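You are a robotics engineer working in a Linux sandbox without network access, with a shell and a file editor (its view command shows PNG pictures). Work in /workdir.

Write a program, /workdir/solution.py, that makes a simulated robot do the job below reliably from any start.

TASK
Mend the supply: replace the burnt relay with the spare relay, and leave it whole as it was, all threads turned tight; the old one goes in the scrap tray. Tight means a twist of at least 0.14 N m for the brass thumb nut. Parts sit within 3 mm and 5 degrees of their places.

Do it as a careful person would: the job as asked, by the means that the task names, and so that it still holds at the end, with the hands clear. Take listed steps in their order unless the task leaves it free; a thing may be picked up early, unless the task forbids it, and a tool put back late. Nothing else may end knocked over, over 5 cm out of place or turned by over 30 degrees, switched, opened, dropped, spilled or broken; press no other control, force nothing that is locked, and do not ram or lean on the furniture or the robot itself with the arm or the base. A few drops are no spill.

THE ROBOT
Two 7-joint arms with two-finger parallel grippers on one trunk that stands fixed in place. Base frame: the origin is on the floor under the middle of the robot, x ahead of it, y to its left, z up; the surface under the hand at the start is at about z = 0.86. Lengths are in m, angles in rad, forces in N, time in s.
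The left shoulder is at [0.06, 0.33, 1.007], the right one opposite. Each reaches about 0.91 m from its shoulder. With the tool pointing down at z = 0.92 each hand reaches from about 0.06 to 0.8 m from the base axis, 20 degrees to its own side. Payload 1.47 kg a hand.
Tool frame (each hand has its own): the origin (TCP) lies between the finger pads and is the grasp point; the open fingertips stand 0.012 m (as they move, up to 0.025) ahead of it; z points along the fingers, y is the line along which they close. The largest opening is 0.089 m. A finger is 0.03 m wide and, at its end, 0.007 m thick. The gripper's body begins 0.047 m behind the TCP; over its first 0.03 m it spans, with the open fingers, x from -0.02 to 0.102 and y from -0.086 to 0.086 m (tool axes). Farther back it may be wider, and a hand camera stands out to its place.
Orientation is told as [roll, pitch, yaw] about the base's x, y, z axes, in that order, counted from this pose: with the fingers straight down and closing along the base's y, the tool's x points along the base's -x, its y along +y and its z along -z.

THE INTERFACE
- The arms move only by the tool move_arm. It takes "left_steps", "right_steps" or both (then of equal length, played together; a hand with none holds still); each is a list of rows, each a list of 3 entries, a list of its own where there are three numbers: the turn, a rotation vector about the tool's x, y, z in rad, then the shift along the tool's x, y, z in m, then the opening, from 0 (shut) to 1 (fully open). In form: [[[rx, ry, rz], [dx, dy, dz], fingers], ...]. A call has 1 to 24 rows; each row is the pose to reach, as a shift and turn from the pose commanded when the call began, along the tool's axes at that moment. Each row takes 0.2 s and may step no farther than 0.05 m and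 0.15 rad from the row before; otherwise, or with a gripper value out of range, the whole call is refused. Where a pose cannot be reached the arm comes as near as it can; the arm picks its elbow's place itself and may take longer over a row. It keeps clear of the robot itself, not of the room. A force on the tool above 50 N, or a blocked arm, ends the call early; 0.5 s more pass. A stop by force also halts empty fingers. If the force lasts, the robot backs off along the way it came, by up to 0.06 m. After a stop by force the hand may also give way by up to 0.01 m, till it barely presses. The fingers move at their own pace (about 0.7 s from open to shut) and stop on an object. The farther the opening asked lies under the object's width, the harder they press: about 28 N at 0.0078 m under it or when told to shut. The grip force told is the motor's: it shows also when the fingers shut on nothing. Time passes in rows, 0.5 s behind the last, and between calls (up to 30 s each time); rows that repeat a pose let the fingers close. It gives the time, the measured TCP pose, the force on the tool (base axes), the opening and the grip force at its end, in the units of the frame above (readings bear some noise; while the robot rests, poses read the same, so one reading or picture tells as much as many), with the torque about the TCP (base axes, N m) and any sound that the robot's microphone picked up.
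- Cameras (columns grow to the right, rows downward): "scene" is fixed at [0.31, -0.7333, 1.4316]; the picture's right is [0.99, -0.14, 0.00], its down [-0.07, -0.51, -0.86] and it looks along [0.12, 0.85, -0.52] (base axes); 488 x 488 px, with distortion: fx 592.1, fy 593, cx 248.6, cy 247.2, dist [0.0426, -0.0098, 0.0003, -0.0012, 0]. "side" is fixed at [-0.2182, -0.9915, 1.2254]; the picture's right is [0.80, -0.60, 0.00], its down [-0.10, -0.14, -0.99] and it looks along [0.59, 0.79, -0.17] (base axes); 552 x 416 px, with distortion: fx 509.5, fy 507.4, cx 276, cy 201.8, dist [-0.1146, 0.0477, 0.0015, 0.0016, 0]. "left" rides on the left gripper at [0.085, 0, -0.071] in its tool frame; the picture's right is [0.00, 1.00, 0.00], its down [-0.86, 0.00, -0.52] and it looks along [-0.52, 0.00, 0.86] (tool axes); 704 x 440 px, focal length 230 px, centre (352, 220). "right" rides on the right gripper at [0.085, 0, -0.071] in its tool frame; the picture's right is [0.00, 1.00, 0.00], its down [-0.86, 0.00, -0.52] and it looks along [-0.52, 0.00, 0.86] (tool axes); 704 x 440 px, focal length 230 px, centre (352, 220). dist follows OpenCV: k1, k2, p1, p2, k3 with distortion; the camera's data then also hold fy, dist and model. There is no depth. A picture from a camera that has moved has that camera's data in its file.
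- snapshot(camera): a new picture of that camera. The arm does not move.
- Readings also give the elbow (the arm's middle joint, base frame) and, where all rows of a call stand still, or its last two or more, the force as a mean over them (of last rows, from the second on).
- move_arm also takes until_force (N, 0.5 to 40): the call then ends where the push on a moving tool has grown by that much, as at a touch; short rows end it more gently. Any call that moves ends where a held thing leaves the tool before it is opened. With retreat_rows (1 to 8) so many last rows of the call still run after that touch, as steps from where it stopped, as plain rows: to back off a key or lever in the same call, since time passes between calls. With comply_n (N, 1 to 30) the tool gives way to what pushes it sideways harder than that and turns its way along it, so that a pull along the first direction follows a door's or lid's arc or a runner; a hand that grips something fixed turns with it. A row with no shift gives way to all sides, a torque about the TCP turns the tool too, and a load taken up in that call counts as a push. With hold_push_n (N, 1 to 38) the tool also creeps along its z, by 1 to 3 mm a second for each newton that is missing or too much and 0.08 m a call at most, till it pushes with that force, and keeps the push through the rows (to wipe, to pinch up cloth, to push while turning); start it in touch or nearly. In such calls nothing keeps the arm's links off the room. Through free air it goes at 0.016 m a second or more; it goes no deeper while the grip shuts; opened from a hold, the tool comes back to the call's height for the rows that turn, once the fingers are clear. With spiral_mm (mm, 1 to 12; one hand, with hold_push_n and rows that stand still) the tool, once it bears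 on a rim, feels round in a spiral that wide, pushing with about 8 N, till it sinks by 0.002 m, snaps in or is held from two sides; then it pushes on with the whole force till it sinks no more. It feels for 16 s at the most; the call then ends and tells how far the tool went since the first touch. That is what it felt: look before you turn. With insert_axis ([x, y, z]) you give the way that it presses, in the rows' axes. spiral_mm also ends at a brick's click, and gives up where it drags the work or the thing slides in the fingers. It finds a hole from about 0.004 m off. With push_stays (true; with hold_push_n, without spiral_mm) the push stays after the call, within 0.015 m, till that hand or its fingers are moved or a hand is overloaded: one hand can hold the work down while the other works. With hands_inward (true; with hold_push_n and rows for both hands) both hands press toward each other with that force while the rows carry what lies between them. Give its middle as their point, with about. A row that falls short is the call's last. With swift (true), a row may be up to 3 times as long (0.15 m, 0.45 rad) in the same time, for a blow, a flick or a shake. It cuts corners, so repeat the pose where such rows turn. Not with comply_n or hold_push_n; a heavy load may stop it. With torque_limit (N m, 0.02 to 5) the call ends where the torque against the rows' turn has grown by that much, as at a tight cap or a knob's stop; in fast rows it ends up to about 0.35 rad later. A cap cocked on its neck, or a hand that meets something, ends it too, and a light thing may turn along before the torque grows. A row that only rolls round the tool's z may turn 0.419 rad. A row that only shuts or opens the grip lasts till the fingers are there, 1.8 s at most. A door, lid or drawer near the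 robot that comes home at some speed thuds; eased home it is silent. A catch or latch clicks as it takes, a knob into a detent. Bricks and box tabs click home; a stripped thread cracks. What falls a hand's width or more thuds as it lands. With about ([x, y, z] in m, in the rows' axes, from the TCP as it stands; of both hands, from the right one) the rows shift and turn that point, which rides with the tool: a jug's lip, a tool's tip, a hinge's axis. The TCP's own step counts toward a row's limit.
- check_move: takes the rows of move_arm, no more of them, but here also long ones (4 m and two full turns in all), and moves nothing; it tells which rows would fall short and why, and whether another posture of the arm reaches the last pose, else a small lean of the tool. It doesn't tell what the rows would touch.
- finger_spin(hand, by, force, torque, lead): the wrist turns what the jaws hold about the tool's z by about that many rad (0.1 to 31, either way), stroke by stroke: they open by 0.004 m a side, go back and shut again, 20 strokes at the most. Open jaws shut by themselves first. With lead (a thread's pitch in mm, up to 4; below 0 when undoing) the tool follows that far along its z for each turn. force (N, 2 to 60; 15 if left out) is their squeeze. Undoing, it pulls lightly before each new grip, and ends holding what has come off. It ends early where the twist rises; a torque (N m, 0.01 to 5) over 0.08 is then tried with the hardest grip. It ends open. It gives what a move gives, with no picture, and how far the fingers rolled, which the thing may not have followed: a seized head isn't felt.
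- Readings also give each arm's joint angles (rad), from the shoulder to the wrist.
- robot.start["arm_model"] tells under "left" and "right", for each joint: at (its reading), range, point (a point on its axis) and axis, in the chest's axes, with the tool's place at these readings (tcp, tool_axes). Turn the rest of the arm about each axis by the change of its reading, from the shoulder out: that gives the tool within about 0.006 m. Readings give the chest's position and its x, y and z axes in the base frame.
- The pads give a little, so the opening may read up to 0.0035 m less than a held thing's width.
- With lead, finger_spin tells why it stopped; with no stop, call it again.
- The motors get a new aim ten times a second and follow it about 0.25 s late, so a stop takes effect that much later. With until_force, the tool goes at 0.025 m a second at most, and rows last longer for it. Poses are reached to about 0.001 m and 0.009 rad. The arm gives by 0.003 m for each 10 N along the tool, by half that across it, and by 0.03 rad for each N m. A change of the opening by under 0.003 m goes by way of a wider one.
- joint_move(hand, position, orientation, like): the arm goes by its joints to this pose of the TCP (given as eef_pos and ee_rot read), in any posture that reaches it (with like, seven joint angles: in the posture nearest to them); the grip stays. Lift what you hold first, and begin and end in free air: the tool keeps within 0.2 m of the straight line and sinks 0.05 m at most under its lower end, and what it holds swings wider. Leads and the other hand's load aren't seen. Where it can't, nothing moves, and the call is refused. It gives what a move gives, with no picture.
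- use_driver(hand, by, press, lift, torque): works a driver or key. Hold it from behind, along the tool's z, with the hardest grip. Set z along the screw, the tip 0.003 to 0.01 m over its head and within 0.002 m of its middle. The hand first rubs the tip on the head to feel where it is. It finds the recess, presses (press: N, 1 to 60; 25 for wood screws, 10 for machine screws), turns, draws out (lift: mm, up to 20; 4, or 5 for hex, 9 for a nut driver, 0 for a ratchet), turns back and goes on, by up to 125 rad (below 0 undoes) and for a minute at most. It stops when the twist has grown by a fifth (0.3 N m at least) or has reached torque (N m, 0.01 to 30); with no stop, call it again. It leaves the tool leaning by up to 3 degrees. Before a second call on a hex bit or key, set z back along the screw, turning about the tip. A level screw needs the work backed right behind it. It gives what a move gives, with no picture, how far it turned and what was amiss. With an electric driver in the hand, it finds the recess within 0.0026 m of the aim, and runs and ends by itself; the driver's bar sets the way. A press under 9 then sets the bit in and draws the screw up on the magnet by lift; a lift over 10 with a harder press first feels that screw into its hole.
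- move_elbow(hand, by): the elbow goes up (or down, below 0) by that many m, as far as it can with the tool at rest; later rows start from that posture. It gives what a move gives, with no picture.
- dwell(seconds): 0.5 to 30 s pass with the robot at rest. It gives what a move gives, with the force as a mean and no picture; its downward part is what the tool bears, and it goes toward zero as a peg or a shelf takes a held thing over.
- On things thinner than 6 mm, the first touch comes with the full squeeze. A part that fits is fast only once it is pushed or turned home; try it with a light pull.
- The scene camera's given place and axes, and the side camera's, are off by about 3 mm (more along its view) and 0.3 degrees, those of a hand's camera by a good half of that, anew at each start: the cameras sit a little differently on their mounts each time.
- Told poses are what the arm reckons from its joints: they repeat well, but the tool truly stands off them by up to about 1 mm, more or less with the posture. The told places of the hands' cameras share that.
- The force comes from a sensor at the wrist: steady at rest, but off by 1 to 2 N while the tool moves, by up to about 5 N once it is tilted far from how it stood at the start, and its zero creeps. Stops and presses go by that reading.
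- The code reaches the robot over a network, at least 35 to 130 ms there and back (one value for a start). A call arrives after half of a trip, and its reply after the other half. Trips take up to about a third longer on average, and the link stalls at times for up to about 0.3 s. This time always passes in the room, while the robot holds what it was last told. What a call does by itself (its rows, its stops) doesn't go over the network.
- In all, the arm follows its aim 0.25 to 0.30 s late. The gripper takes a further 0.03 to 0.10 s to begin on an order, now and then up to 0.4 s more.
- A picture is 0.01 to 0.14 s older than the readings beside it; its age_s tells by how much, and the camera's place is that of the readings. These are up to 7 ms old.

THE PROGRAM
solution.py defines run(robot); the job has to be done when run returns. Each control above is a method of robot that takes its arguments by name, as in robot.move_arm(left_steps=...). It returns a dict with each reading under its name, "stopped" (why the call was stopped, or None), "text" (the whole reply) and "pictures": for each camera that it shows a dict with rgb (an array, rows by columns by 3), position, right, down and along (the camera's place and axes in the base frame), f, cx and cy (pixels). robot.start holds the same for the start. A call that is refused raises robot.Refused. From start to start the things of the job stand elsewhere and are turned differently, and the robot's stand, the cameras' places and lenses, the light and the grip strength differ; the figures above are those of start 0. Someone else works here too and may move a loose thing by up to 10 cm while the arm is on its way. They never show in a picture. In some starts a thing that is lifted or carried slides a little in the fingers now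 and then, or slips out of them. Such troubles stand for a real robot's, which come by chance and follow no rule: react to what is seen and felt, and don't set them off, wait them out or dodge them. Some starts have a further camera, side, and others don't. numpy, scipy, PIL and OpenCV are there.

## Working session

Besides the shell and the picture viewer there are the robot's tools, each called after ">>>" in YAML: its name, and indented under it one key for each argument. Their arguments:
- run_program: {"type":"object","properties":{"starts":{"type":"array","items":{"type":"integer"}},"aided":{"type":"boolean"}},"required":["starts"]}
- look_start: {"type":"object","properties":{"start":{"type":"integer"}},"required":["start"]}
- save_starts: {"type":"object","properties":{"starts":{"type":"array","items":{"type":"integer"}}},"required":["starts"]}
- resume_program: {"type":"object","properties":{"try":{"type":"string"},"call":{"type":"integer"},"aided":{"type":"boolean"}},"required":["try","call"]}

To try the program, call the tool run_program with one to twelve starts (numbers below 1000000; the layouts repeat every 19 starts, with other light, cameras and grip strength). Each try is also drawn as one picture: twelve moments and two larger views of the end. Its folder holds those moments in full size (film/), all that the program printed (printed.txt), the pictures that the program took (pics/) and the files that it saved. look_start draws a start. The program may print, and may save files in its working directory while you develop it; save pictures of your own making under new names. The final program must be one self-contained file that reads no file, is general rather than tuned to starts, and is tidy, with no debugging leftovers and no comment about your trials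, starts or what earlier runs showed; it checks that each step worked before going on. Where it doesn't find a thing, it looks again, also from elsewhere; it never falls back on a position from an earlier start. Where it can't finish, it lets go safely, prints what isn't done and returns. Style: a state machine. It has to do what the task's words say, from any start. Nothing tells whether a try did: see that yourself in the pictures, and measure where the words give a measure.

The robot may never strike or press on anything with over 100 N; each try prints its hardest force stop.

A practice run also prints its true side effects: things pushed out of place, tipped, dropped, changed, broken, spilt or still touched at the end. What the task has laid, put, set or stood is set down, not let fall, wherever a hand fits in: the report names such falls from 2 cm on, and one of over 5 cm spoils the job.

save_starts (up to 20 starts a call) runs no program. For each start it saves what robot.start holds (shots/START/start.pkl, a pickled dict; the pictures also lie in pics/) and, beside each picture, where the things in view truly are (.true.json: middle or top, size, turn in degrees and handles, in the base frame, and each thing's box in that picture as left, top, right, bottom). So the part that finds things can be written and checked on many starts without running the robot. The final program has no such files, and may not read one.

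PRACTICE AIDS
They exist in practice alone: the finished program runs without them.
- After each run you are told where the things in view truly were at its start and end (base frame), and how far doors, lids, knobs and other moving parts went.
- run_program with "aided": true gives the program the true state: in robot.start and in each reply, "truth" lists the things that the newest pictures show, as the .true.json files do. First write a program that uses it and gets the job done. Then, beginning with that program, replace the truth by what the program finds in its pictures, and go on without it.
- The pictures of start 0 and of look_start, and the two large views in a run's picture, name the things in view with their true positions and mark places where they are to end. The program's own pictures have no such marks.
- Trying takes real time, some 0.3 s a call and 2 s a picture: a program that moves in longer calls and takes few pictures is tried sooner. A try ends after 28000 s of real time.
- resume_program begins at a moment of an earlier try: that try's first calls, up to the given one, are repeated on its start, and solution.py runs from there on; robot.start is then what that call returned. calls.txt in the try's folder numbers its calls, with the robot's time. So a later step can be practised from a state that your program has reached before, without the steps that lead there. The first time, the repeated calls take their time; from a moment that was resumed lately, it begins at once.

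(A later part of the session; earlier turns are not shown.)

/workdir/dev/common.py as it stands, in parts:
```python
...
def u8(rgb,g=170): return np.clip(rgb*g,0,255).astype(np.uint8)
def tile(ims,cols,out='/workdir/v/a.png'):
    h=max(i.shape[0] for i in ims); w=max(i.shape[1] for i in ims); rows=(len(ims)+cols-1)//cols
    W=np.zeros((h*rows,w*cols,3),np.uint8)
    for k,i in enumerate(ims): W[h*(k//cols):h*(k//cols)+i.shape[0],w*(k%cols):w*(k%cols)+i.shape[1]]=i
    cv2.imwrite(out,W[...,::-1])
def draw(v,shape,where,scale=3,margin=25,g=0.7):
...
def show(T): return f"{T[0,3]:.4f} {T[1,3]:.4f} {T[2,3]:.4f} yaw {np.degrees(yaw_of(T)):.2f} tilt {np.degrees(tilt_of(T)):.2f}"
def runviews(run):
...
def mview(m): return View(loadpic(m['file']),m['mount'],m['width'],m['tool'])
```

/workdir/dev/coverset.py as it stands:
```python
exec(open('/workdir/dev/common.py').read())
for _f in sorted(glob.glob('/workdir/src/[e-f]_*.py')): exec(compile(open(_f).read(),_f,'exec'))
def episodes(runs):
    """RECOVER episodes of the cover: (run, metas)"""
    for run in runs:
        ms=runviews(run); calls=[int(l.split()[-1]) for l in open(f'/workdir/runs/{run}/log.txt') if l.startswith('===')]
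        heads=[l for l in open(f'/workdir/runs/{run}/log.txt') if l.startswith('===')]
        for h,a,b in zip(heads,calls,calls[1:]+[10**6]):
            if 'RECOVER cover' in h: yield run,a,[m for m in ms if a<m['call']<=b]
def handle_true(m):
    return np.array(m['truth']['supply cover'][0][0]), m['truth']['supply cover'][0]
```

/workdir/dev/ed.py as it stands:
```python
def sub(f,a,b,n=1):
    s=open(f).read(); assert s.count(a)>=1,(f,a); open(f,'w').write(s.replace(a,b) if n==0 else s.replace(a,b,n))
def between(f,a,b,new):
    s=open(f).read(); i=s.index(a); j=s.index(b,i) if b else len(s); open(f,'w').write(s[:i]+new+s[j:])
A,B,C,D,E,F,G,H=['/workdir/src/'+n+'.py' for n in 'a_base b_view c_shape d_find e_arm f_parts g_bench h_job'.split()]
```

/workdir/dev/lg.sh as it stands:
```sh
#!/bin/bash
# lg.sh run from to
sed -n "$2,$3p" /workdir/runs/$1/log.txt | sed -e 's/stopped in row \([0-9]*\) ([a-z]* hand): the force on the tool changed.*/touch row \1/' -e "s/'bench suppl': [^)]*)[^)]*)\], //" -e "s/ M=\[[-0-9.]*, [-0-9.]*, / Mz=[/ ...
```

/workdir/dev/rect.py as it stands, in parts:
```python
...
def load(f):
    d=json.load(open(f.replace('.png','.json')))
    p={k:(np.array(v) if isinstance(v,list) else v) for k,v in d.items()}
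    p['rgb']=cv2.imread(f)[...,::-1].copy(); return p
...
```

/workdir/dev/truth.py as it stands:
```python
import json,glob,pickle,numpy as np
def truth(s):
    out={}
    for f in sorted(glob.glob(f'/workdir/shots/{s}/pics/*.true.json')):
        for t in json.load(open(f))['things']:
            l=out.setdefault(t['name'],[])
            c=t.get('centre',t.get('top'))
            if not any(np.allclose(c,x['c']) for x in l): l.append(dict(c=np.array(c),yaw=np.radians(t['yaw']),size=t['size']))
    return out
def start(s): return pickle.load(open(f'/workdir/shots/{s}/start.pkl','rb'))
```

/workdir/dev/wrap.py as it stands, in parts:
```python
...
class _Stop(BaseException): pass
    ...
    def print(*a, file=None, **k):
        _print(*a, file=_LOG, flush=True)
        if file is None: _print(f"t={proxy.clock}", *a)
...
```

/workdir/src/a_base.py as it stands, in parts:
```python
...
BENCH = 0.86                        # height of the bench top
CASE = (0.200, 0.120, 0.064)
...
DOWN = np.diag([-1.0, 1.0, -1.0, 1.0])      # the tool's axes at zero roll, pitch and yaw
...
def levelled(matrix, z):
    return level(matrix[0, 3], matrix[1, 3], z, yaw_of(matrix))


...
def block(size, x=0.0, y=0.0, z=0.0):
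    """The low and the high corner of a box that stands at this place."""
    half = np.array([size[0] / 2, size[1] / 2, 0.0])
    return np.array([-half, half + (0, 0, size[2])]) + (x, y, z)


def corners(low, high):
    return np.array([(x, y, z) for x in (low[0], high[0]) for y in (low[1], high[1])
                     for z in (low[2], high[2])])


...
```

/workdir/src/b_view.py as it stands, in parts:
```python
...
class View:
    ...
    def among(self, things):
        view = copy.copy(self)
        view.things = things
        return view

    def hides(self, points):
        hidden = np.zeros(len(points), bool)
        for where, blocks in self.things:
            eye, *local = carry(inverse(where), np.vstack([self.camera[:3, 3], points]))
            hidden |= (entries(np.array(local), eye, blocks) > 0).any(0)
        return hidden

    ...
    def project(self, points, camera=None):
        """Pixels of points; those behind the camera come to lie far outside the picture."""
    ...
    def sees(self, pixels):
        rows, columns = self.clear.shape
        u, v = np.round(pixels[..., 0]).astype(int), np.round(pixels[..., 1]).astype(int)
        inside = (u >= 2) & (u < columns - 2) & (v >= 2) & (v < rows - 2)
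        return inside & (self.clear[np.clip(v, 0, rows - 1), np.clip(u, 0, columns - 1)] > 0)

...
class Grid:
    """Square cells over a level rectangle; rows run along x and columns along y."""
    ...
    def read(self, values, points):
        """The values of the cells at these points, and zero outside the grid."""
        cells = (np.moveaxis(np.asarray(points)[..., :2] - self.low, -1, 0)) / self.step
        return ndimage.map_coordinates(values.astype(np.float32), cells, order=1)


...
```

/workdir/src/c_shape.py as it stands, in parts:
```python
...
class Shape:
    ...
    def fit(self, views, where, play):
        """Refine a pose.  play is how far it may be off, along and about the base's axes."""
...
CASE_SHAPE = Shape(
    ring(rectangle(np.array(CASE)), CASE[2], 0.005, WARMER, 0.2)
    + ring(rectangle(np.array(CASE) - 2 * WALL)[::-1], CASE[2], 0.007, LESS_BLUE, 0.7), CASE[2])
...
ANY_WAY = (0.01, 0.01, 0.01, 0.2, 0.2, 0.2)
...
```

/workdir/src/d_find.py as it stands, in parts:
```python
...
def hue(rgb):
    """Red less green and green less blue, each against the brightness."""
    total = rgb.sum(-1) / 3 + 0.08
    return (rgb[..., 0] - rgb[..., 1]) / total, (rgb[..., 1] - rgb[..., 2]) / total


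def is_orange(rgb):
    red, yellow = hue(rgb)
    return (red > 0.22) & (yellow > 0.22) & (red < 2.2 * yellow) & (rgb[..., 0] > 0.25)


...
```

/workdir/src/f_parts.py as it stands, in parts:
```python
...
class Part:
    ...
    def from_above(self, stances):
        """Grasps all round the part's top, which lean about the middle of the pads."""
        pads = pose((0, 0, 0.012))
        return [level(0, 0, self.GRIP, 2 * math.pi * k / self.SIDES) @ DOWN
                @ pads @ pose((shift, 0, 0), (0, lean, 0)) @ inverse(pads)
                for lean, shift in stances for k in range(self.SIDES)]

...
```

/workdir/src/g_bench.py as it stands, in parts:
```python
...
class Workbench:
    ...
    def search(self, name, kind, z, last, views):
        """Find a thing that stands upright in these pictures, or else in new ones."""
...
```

View /workdir/v/a.png

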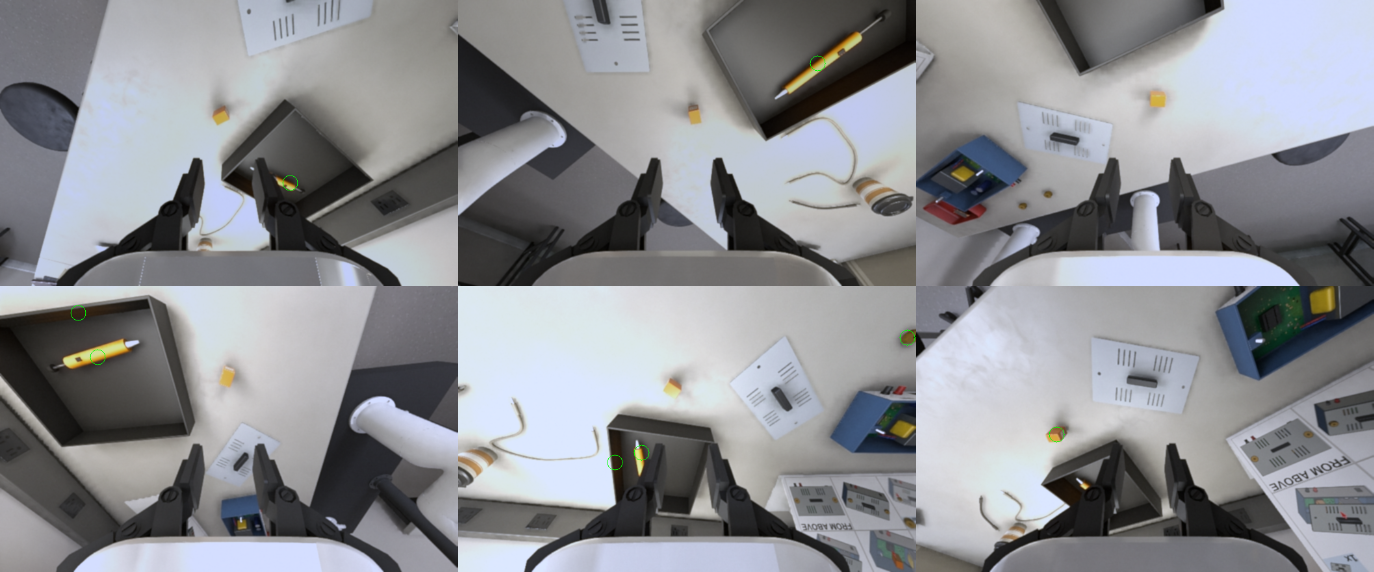

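```bash
cd /workdir && cat > dev/t_hue.py <<'E'
exec(open('/workdir/dev/coverset.py').read())
import random
rows=[]
runs=sorted(os.path.basename(d) for d in glob.glob('/workdir/runs/*') if os.path.basename(d)>='020' and os.path.exists(d+'/views.jsonl'))
crops=[]
for run in runs:
    ms=[m for m in runviews(run) if m['tool'][2,3]>1.04 and m['load'] is None and 'spare relay' in m['truth'] and m['truth']['spare relay'][0][0][2]<0.885]
    random.seed(1); random.shuffle(ms)
    for m in ms[:14]:
        v=mview(m); c=np.array(m['truth']['spare relay'][0][0])+(0,0,0.003)
        if not v.sees(v.project(c+corners((-.02,-.02,-.02),(.02,.02,.02)))).all(): continue
        S=levelled(m['supply'],BENCH)
        if v.among([(S,[block(CASE)])]).hides(c[None]).any(): continue
        g=Grid(c[:2]-0.04,c[:2]+0.04,0.002); rgb,valid=v.from_above(g,c[2])
        crops.append((run,m['call'],rgb))
pickle.dump(crops,open('/tmp/crops.pkl','wb')); print(len(crops))
E
python3 dev/t_hue.py; cat > /tmp/a.py <<'E'
exec(open('/workdir/dev/coverset.py').read())
crops=pickle.load(open('/tmp/crops.pkl','rb'))
def new(rgb):
    red, yellow = hue(rgb)
    return (red > np.clip(0.22 - 0.3*(rgb[...,0]-0.8),0.0,0.22)) & (yellow > 0.22) & (red < 2.2 * yellow) & (rgb[..., 0] > 0.25)
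n=[(is_orange(r).sum()*4,new(r).sum()*4) for _,_,r in crops]
n=np.array(n); print((n<250).sum(0),len(n))
bad=np.argsort(n[:,0])[:30]
for k in bad[:16]:
    r=crops[k][2][17:24,17:24].reshape(-1,3).mean(0); print(crops[k][0],crops[k][1],n[k],np.round(r,2),np.round(hue(r),2))
tile([cv2.resize(u8(crops[k][2]),None,fx=3,fy=3) for k in bad],10)
E
python3 /tmp/a.py
```

```text
Traceback (most recent call last):
  File "/workdir/dev/t_hue.py", line 12, in <module>
    S=levelled(m['supply'],BENCH)
  File "/workdir/src/a_base.py", line 70, in levelled
    return level(matrix[0, 3], matrix[1, 3], z, yaw_of(matrix))
                 ~~~~~~^^^^^^
TypeError: 'NoneType' object is not subscriptable
Traceback (most recent call last):
  File "/tmp/a.py", line 2, in <module>
    crops=pickle.load(open('/tmp/crops.pkl','rb'))
                      ~~~~^^^^^^^^^^^^^^^^^^^^^^^
FileNotFoundError: [Errno 2] No such file or directory: '/tmp/crops.pkl'
```

View /workdir/v/a.png

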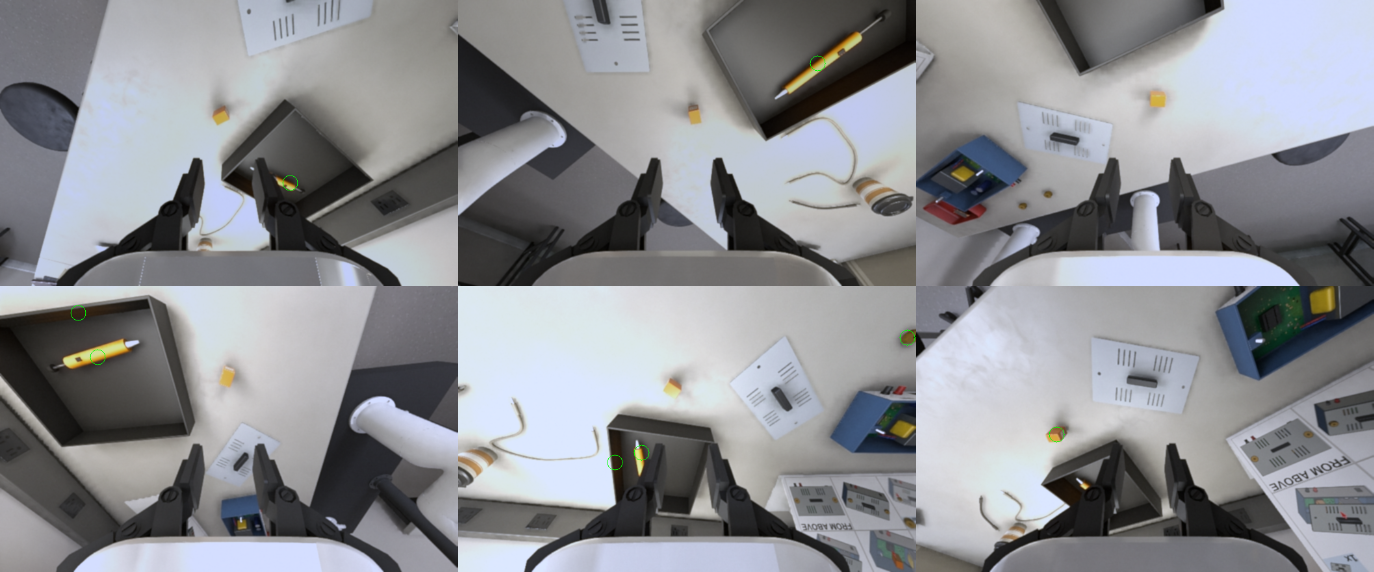

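```bash
cd /workdir && sed -i "s/and m\['load'\] is None and/and m['load'] is None and m['supply'] is not None and/" dev/t_hue.py && python3 dev/t_hue.py && python3 /tmp/a.py
```

```text
198
[9 5] 198
033_start17 318 [24 24] [1.28 1.36 1.48] [-0.05 -0.08]
033_start18 542 [ 60 768] [1.21 1.05 0.45] [0.16 0.61]
027_start22 71 [80 80] [1.09 1.13 1.22] [-0.03 -0.08]
033_start18 436 [ 92 788] [1.23 1.06 0.46] [0.17 0.6 ]
033_start18 439 [152 620] [1.25 1.04 0.49] [0.21 0.55]
030_start28 224 [164 164] [0.88 0.84 0.91] [ 0.03 -0.07]
029_start35 158 [180 180] [1.27 1.27 1.27] [-0. -0.]
023_start5 212 [204 204] [1.28 1.16 1.02] [0.1  0.11]
033_start33 162 [244 316] [0.94 0.83 0.73] [0.12 0.11]
032_start35 146 [256 256] [0.98 0.85 0.71] [0.13 0.15]
027_start26 198 [284 284] [1.14 0.91 0.75] [0.23 0.15]
020_start7 7 [324 324] [0.49 0.37 0.27] [0.26 0.22]
029_start35 186 [328 440] [0.98 0.8  0.6 ] [0.21 0.23]
027_start26 8 [332 332] [0.95 0.83 0.74] [0.14 0.1 ]
033_start31 331 [348 348] [1.22 0.91 0.66] [0.31 0.25]
033_start19 268 [364 364] [1.36 1.19 1.08] [0.13 0.08]
```

View /workdir/v/a.png

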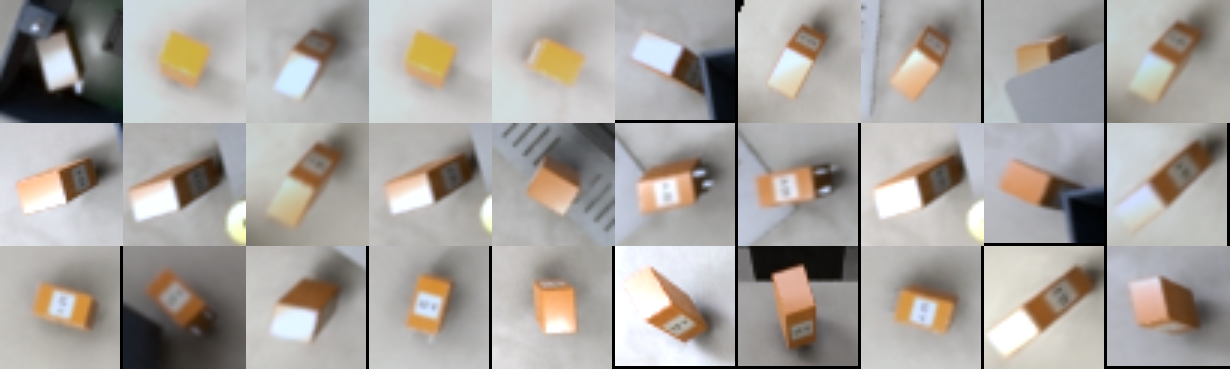

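```bash
cd /workdir && cat > /tmp/e.py <<'E'
exec(open('/workdir/dev/ed.py').read())
sub(D,'''    red, yellow = hue(rgb)
    return (red > 0.22) & (yellow > 0.22) & (red < 2.2 * yellow) & (rgb[..., 0] > 0.25)''','''    red, yellow = hue(rgb)
    least = np.clip(0.46 - 0.3 * rgb[..., 0], 0.0, 0.22)        # in strong light it looks yellow
    return (red > least) & (yellow > 0.22) & (red < 2.2 * yellow) & (rgb[..., 0] > 0.25)''')
E
python3 /tmp/e.py; n=$(grep -n "TIGHTEN_NUT: the fingers" runs/033_start19/log.txt | cut -d: -f1); dev/lg.sh 033_start19 $((n-36)) $((n)) 400 | sed -e 's/.*SNAP.*\(brass thumb: [^:]*\):.*/   SNAP \1/' -e 's/ Mz=[^ ]*//' -e 's/ r=[^F]*F/ F/' | cut -c1-190
```

```text
  605 t=1182.1 move_ r {n: 1, rz: 0.0, d: [-0.7, 0.2, 0.9], o: np.float64(36.0)} p=[0.3731, -0.2205, 0.8905] F=[-0.1, -0.1, -0.4] w=0.0364 g=0.0
  606 t=1183.0 move_ r {n: 1, rz: 0.0, d: [-0.5, -0.3, 1.5], o: np.float64(36.0)} p=[0.3743, -0.221, 0.8892] F=[0.3, -0.1, -0.7] w=0.0364 g=0.1
  607 t=1183.8 move_ r {n: 1, rz: -0.002, d: [0.8, 0.1, 2.2], o: np.float64(36.0)} p=[0.3732, -0.2203, 0.8871] F=[-0.1, -0.3, -0.5] w=0.0364 g=0.1
  608 t=1184.8 move_ r {n: 1, rz: 0.0, d: [0.0, 0.0, 0.0], o: 0.0} p=[0.3732, -0.2203, 0.8871] F=[0.1, -0.5, -0.7] w=0.022 g=27.6
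  609 t=1186.3 move_ r {n: 4, rz: -0.0, d: [0.0, -0.2, -97.9], o: 0.0} p=[0.373, -0.2211, 0.9849] F=[-0.1, 0.2, -1.1] w=0.022 g=28.3
  610 t=1189.5 joint r {} p=[0.4678, -0.1553, 0.9849] F=[0.2, -0.1, -0.9] w=0.022 g=28.4
   SNAP brass thumb: [([0.531, 0.005, 0.933], 101.0, 0), ([0.467, -0.156, 0.965], 152.0, 1)], burnt relay
    near THE_COVER from [0.4996 -0.0759 0.9245 yaw -111.69 tilt 0.36] -> [0.4995 -0.0757 0.9243 yaw -111.68 tilt 0.23] s=0.98 n=88 d=0.15
  613 t=1192.4 move_ r {until_force: 6.0, n: 3, rz: 0.0, d: [0.6, -0.0, 10.1], o: 0.0} p=[0.4678, -0.1558, 0.9748] F=[0.1, 0.0, -0.6] w=0.022 g=27.9
  614 t=1193.3 move_ r {n: 1, rz: 0.0, d: [0.5, -0.1, 0.7], o: 0.0} p=[0.4687, -0.1547, 0.9742] F=[0.0, -0.1, -0.5] w=0.022 g=27.7
  615 t=1194.1 move_ r {n: 1, rz: -0.002, d: [-0.9, -0.5, 2.1], o: 0.0} p=[0.4672, -0.1554, 0.9718] F=[0.1, 0.0, -0.7] w=0.022 g=27.8
  616 t=1195.0 move_ r {n: 1, rz: -0.002, d: [0.3, 0.6, 1.7], o: 0.0} p=[0.4679, -0.1554, 0.9706] F=[-0.3, 0.0, -0.7] w=0.022 g=27.7
  617 t=1197.3 move_ r {until_force: 3.0, n: 14, rz: -0.0, d: [-0.0, 0.0, 20.0], o: 0.0} p=[0.4678, -0.1551, 0.962] F=[-0.2, 0.3, -0.7] w=0.022 g=27.8
      > touch row 8
  618 t=1199.1 move_ r {until_force: 3.0, n: 6, rz: -0.0, d: [-3.0, -0.0, -0.0], o: 0.0} p=[0.4674, -0.1558, 0.9626] F=[-0.4, 0.4, -0.2] w=0.022 g=28.1
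      > touch row 6
  619 t=1201.4 move_ r {until_force: 3.0, n: 8, rz: -0.0, d: [3.8, 0.1, 0.6], o: 0.0} p=[0.4679, -0.1542, 0.9624] F=[-1.0, -0.7, -0.1] w=0.022 g=28.0
      > touch row 8
  620 t=1202.2 move_ r {n: 1, rz: -0.0, d: [-0.9, 0.2, 0.4], o: 0.0} p=[0.4679, -0.1549, 0.962] F=[-1.8, 1.2, 0.5] w=0.022 g=27.7
  621 t=1203.1 move_ r {n: 1, rz: 0.0, d: [0.0, 0.0, 0.0], o: 0.0} p=[0.4679, -0.1551, 0.9615] F=[-2.1, 1.7, 0.1] w=0.022 g=28.0
  622 t=1205.5 move_ r {n: 9, rz: -2.895, d: [0.0, 0.0, 0.4], o: 0.0} p=[0.4678, -0.1558, 0.9612] F=[-2.2, -1.7, -1.2] w=0.0217 g=27.6
  623 t=1206.6 move_ r {n: 1, rz: 0.0, d: [0.0, 0.0, 0.0], o: 34.0} p=[0.469, -0.1552, 0.9614] F=[-0.1, -0.1, -0.3] w=0.0347 g=0.1
=== TIGHTEN_NUT nut t=1206.6 call 623
  624 t=1207.5 move_ r {n: 1, rz: 0.0, d: [0.0, 0.0, 0.0], o: 34.0} p=[0.469, -0.1553, 0.9613] F=[-0.2, 0.1, -0.4] w=0.0347 g=0.1
  625 t=1208.4 move_ r {n: 1, rz: 0.0, d: [0.0, 0.0, -23.7], o: 34.0} p=[0.4682, -0.1557, 0.9854] F=[-0.3, 0.2, -0.2] w=0.0343 g=0.0
  626 t=1213.0 joint r {} p=[0.4677, -0.1559, 0.985] F=[0.0, -0.1, -0.4] w=0.0347 g=0.0
   SNAP brass thumb: [([0.531, 0.005, 0.933], 101.0, 0), ([0.433, -0.17, 0.866], 105.0, 180)], burnt relay
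    near THE_COVER from [0.4995 -0.0757 0.9243 yaw -111.68 tilt 0.23] -> [0.4993 -0.0757 0.9242 yaw -111.59 tilt 0.18] s=0.98 n=83 d=0.15
  629 t=1216.3 move_ r {until_force: 6.0, n: 5, rz: -0.005, d: [0.2, -0.1, 20.9], o: 34.0} p=[0.4677, -0.1558, 0.9641] F=[0.2, -0.1, -0.4] w=0.0347 g=0.0
  630 t=1217.2 move_ r {n: 1, rz: 0.004, d: [0.1, -0.1, 1.0], o: 34.0} p=[0.4674, -0.1558, 0.9629] F=[-0.1, 0.2, -0.5] w=0.0347 g=0.0
  631 t=1218.0 move_ r {n: 1, rz: 0.004, d: [0.2, 0.2, 1.8], o: 34.0} p=[0.468, -0.1549, 0.9615] F=[-0.2, 0.4, -0.4] w=0.0347 g=0.1
  632 t=1218.9 move_ r {n: 1, rz: -0.007, d: [-0.8, -0.0, 2.4], o: 34.0} p=[0.4676, -0.1558, 0.9596] F=[0.3, 0.2, -0.4] w=0.0347 g=0.1
  633 t=1219.7 move_ r {n: 1, rz: 0.0, d: [0.0, 0.0, 0.0], o: 34.0} p=[0.4675, -0.156, 0.9589] F=[0.2, -0.1, -0.5] w=0.0347 g=0.1
  634 t=1221.4 move_ r {n: 5, rz: -1.806, d: [0.0, 0.0, 0.0], o: 34.0} p=[0.468, -0.1556, 0.959] F=[-0.1, -0.2, -0.5] w=0.0347 g=0.1
  635 t=1222.5 move_ r {n: 1, rz: 0.0, d: [0.0, 0.0, 0.0], o: 18.5} p=[0.4676, -0.1561, 0.9592] F=[0.0, 0.2, -0.6] w=0.0189 g=0.1
  636 t=1223.5 move_ r {n: 1, rz: 0.0, d: [0.0, 0.0, 0.0], o: 34.0} p=[0.4676, -0.1561, 0.9591] F=[0.2, 0.0, -0.5] w=0.0336 g=0.0
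TIGHTEN_NUT: the fingers did not close on the nut.
```

```bash
cd /workdir && python3 - <<'E'
exec(open('/workdir/dev/common.py').read())
for run in ('033_start24',):
    last={}
    for m in runviews(run):
        for k in ('brass thumb nut','scrap tray','bench supply case','spare relay','supply cover'):
            t=m['truth'].get(k)
            if k=='brass thumb nut': t=t and [x for x in t if x[0][2]<0.9]
            if t and t!=last.get(k) and m['call']>120 and (k!='brass thumb nut' or len(t)==2 and m['call']<600) and (k not in('spare relay','supply cover') or m['call']<230): print(m['call'],m['state'],k,t)
            last[k]=t
E
n=$(grep -n "FIT_COVER: the cover did not" runs/033_start24/log.txt | cut -d: -f1); dev/lg.sh 033_start24 $((n-33)) $((n-8)) 400 | sed -e 's/.*SNAP.*\(supply cove: [^:]*\):.*/   SNAP \1/' -e 's/ Mz=[^ ]*//' | cut -c1-200
```

```text
126 PARK_NUT brass thumb nut [[[0.424, -0.126, 0.866], 88.0, 0], [[0.503, -0.142, 0.866], -161.0, 0]]
149 RECOVER brass thumb nut [[[0.41, -0.104, 0.866], -176.0, 180], [[0.503, -0.143, 0.867], -161.0, 5]]
149 RECOVER spare relay [[[0.519, -0.261, 0.87], -88.0, 90]]
149 RECOVER supply cover [[[0.525, -0.164, 0.882], -14.0, 5]]
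208 RECOVER scrap tray [[[0.498, 0.234, 0.875], -90.0, 0]]
396 PLUG_SPARE bench supply case [[[0.541, -0.015, 0.898], -27.0, 0]]
414 FIT_COVER brass thumb nut [[[0.41, -0.104, 0.866], -176.0, 180], [[0.502, -0.143, 0.866], -161.0, 0]]
431 FIT_COVER bench supply case [[[0.539, -0.017, 0.898], -29.0, 0]]
531 RECOVER brass thumb nut [[[0.551, -0.318, 0.867], 169.0, 180], [[0.502, -0.143, 0.866], -161.0, 0]]
562 RECOVER brass thumb nut [[[0.552, -0.319, 0.871], 100.0, 90], [[0.502, -0.143, 0.866], -161.0, 0]]
592 RECOVER brass thumb nut [[[0.552, -0.32, 0.866], 23.0, 0], [[0.502, -0.143, 0.866], -161.0, 0]]
  411 t=764.3 move_ r {n: 4, rz: -0.0, d: [7.8, 5.0, -92.5], o: 0.0} p=[0.5258, -0.1643, 0.9929] r=[0.054, 0.085, -0.239] F=[-0.7, 0.5, -1.9] w=0.014 g=28.0
  412 t=765.4 joint r {} p=[0.4656, -0.1581, 1.0194] r=[0.003, 0.003, -0.48] F=[-0.9, 0.4, -1.6] w=0.014 g=27.6
  414 t=766.4 SNAP#69 right truth {spare relay: [([0.577, -0.024, 0.894], 152.0, 0)], brass thumb: [([0.41, -0.104, 0.866], -176.0, 180), ([0.502, -0.143, 0.866], -161.0, 0)], burnt relay: [([0.478, 0
    near THE_CASE from [0.5448 -0.0068 0.8599 yaw -27.29 tilt 0.41] -> [0.5445 -0.0072 0.8593 yaw -27.35 tilt 0.44] s=0.94 n=107 d=0.14
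  415 t=768.4 joint r {} p=[0.5047, -0.0836, 1.003] r=[-0.002, -0.002, -0.468] F=[-0.8, 0.4, -1.7] w=0.014 g=27.4
  416 t=769.7 joint r {} p=[0.5441, -0.0084, 0.9853] r=[-0.002, 0.003, -0.482] F=[-0.8, 0.4, -1.7] w=0.014 g=27.8
  418 t=770.8 SNAP#70 right truth {spare relay: [([0.577, -0.024, 0.894], 152.0, 0)], brass thumb: [([0.41, -0.104, 0.866], -176.0, 180), ([0.502, -0.143, 0.866], -161.0, 0)], burnt relay: [([0.478, 0
    near THE_COVER from [0.5442 -0.0087 0.9557 yaw 152.53 tilt 0.31] -> [0.5443 -0.0087 0.9554 yaw 152.55 tilt 0.19] s=0.94 n=69 d=0.15
    load in tool [-0.0004 -0.0000 0.0300 yaw 179.84 tilt 0.36]
  419 t=772.6 move_ r {until_force: 6.0, n: 2, rz: -0.002, d: [0.4, 0.9, 9.4], o: 0.0} p=[0.5445, -0.0066, 0.9761] r=[0.007, 0.012, -0.481] F=[-1.0, 0.4, -1.6] w=0.014 g=28.0
  420 t=773.3 move_ r {n: 1, rz: -0.001, d: [-0.0, -1.0, 2.1], o: 0.0} p=[0.5441, -0.0076, 0.9742] r=[0.0, 0.002, -0.482] F=[-1.0, 0.3, -1.7] w=0.014 g=28.0
  421 t=774.1 move_ r {n: 1, rz: -0.002, d: [0.1, 0.1, 2.2], o: 0.0} p=[0.5433, -0.007, 0.9718] r=[-0.002, 0.012, -0.473] F=[-0.8, 0.3, -1.6] w=0.014 g=28.2
  422 t=774.9 move_ r {n: 1, rz: 0.007, d: [-0.9, -0.1, 1.8], o: 0.0} p=[0.5444, -0.0075, 0.9697] r=[-0.002, 0.004, -0.482] F=[-1.0, 0.5, -1.7] w=0.014 g=27.1
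  423 t=777.8 move_ r {until_force: 3.0, n: 14, rz: -0.0, d: [-0.1, 0.0, 20.0], o: 0.0} p=[0.5451, -0.0073, 0.9568] r=[0.0, 0.005, -0.482] F=[-0.8, 0.3, -0.6] w=0.014 g=28.1
      > touch row 12
  424 t=795.2 move_ r {hold_push_n: 5.0, spiral_mm: 3.0, n: 2, rz: 0.0, d: [0.0, 0.0, 0.0], o: 0.0} p=[0.5421, -0.0082, 0.9562] r=[-0.003, 0.019, -0.515] F=[1.0, 0.9, 3.3] w=0.0143 g=27.6
      > the right tool went since the first touch: [-0.0026, -0.0004, -0.0006]
  425 t=797.1 move_ r {n: 7, rz: -0.0, d: [0.3, -0.1, -18.0], o: 0.0} p=[0.5422, -0.0094, 0.9719] r=[-0.007, 0.019, -0.545] F=[-1.2, 0.4, -1.8] w=0.014 g=27.9
    free_place cover -> [0.5020 -0.3660 0.8600 yaw 130.34 tilt 0.00]
  426 t=798.6 move_ r {n: 1, rz: 0.0, d: [0.2, -0.1, -13.1], o: 0.0} p=[0.5422, -0.0099, 0.9844] r=[-0.007, 0.019, -0.543] F=[-0.9, 0.5, -2.0] w=0.014 g=27.9
  427 t=800.5 joint r {} p=[0.5285, -0.1273, 0.9847] r=[0.0, 0.002, -0.608] F=[-1.0, 0.3, -1.4] w=0.014 g=27.9
  428 t=801.6 joint r {} p=[0.5156, -0.2471, 0.9848] r=[-0.002, 0.003, -0.724] F=[-0.7, 0.2, -1.6] w=0.014 g=27.9
  429 t=802.8 joint r {} p=[0.5016, -0.3654, 0.9852] r=[-0.002, 0.004, -0.873] F=[-1.0, 0.4, -1.5] w=0.014 g=27.7
  431 t=803.8 SNAP#71 right truth {spare relay: [([0.575, -0.027, 0.894], 151.0, 0)], brass thumb: [([0.41, -0.104, 0.866], -176.0, 180), ([0.502, -0.143, 0.866], -161.0, 0)], burnt relay: [([0.478, 0
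    near THE_COVER from [0.5019 -0.3653 0.9550 yaw 130.26 tilt 0.25] -> NONE
    load in tool [-0.0004 -0.0000 0.0300 yaw 179.84 tilt 0.36]
```

```bash
cd /workdir && python3 - <<'E'
exec(open('/workdir/dev/common.py').read())
for m in runviews('033_start24'):
    if 410<m['call']<440: print(m['call'],show(m['tool']@DOWN),m['truth']['supply cover'])
E
n=$(grep -n "PULL_RELAY: the supply" runs/033_start30/log.txt | cut -d: -f1); dev/lg.sh 033_start30 $((n-22)) $((n+14)) 200 | grep -v SNAP | sed -e 's/ F=.*//' | cut -c1-140
cat > /tmp/a.py <<'E'
exec(open('/workdir/dev/coverset.py').read())
ms=[m for m in runviews('033_start30') if m['hand']=='left' and m['mount'] is None and m['state']=='PULL_RELAY']
ims=[]
for m in ms:
    v=mview(m); w=m['supply']
    f=CASE_SHAPE.fit([v],CASE_SHAPE.search([v],w,0.015,0.06),ANY_WAY); print(m['call'],show(f.pose),round(f.support,2),round(f.seen))
    ims.append(cv2.resize(draw(v,CASE_SHAPE,f.pose,2),(340,300)))
tile(ims[:8],4)
E
python3 /tmp/a.py
```

```text
414 0.4663 -0.1581 1.0195 yaw -27.50 tilt 0.33 [[[0.467, -0.159, 1.001], -28.0, 0]]
418 0.5440 -0.0085 0.9854 yaw -27.62 tilt 0.21 [[[0.545, -0.009, 0.967], -28.0, 0]]
431 0.5018 -0.3650 0.9850 yaw -49.90 tilt 0.29 [[[0.502, -0.366, 0.959], -50.0, 1]]
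437 0.5016 -0.3663 0.9847 yaw -49.91 tilt 0.67 [[[0.502, -0.367, 0.871], -50.0, 0]]
  199 t=351.3 joint r {} p=[0.6148, -0.2345, 1.0127] r=[0.0, 0.004, -2.957]
  200 t=354.8 joint r {} p=[0.6338, -0.1032, 1.0393] r=[-0.005, 0.0, -0.342]
    near THE_CASE from [0.5964 -0.0898 0.8596 yaw 70.09 tilt 0.09] -> [0.5968 -0.0895 0.8592 yaw 69.64 tilt 0.09] s=0.98 n=190 d=0.10
=== PULL_RELAY burnt relay t=355.8 call 202
    grasp burnt relay left [-0.0000 -0.0024 0.0468 yaw 90.00 tilt 11.46] clear 11.6
  203 t=358.9 joint r {} p=[0.5558, -0.1818, 1.116] r=[0.0, 0.0, -2.035]
  204 t=361.5 joint r {} p=[0.4778, -0.2615, 1.1939] r=[0.0, 0.001, 2.513]
  205 t=364.1 joint r {} p=[0.3996, -0.3403, 1.2701] r=[-0.004, -0.002, 0.717]
  206 t=365.4 move_ l {n: 1, rz: 0.0, d: [0.0, 0.0, 0.0], o: 35.0} p=[0.4001, 0.3398, 1.2698] r=[0.0, -0.003, -0.716]
  207 t=367.4 joint l {} p=[0.4433, 0.2382, 1.2146] r=[-0.002, 0.002, -1.005]
  208 t=368.5 joint l {} p=[0.4861, 0.1358, 1.1597] r=[-0.006, 0.003, -1.22]
  209 t=369.8 joint l {} p=[0.529, 0.0332, 1.1046] r=[-0.002, 0.0, -1.385]
  210 t=371.2 joint l {} p=[0.5721, -0.0692, 1.0493] r=[0.002, -0.002, -1.504]
  213 t=375.8 joint l {} p=[0.5863, -0.0806, 1.0098] r=[-0.002, -0.004, -3.004]
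  216 t=379.6 joint l {} p=[0.5715, -0.0696, 1.0504] r=[-0.004, 0.002, 1.677]
  219 t=383.3 joint l {} p=[0.5861, -0.0806, 1.0104] r=[-0.002, 0.0, 0.178]
    search supply -> [0.5969 -0.0943 0.8600 yaw 69.14 tilt 0.00]
PULL_RELAY: the supply was not where the left camera looked for it.
=== PULL_RELAY burnt relay t=384.4 call 221
    grasp burnt relay left [-0.0000 -0.0024 0.0468 yaw 90.00 tilt 11.46] clear 11.6
  222 t=396.9 move_ l {n: 1, rz: 0.0, d: [0.0, 0.0, 0.0], o: 35.0} p=[0.586, -0.0805, 1.01] r=[0.0, 0.0, 0.18]
  223 t=397.8 joint l {} p=[0.5682, -0.0719, 1.0491] r=[0.0, 0.0, 0.178]
  226 t=401.5 joint l {} p=[0.5843, -0.0842, 1.0096] r=[0.002, 0.0, 1.672]
  229 t=405.5 joint l {} p=[0.5688, -0.0713, 1.0502] r=[0.0, 0.004, -3.01]
  232 t=409.2 joint l {} p=[0.5838, -0.084, 1.0107] r=[0.0, 0.0, -1.511]
    mount left [ 1.26 -1.7   1.65] [-1.4 -2.   6.5]
  235 t=412.1 move_ l {n: 1, rz: 0.0, d: [0.0, 0.0, 0.0], o: np.float64(35.0)} p=[0.5839, -0.0842, 1.0099] r=[-0.002, 0.0, -1.515]
  236 t=418.7 joint l {} p=[0.5838, -0.0847, 1.0097] r=[-0.002, 0.0, -0.363]
212 0.5958 -0.0945 0.8587 yaw -110.63 tilt 0.69 0.75 123
215 0.5961 -0.0913 0.8609 yaw -110.70 tilt 1.12 0.86 171
218 0.5994 -0.0900 0.8623 yaw -110.58 tilt 0.25 0.96 169
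221 0.5989 -0.0915 0.8622 yaw -110.60 tilt 0.18 0.97 133
225 0.5987 -0.0916 0.8622 yaw -110.64 tilt 0.17 0.92 133
228 0.5992 -0.0902 0.8623 yaw -110.58 tilt 0.28 0.98 164
231 0.5959 -0.0908 0.8603 yaw -110.61 tilt 1.67 0.86 187
234 0.5963 -0.0909 0.8630 yaw -110.58 tilt 0.81 0.93 149
```

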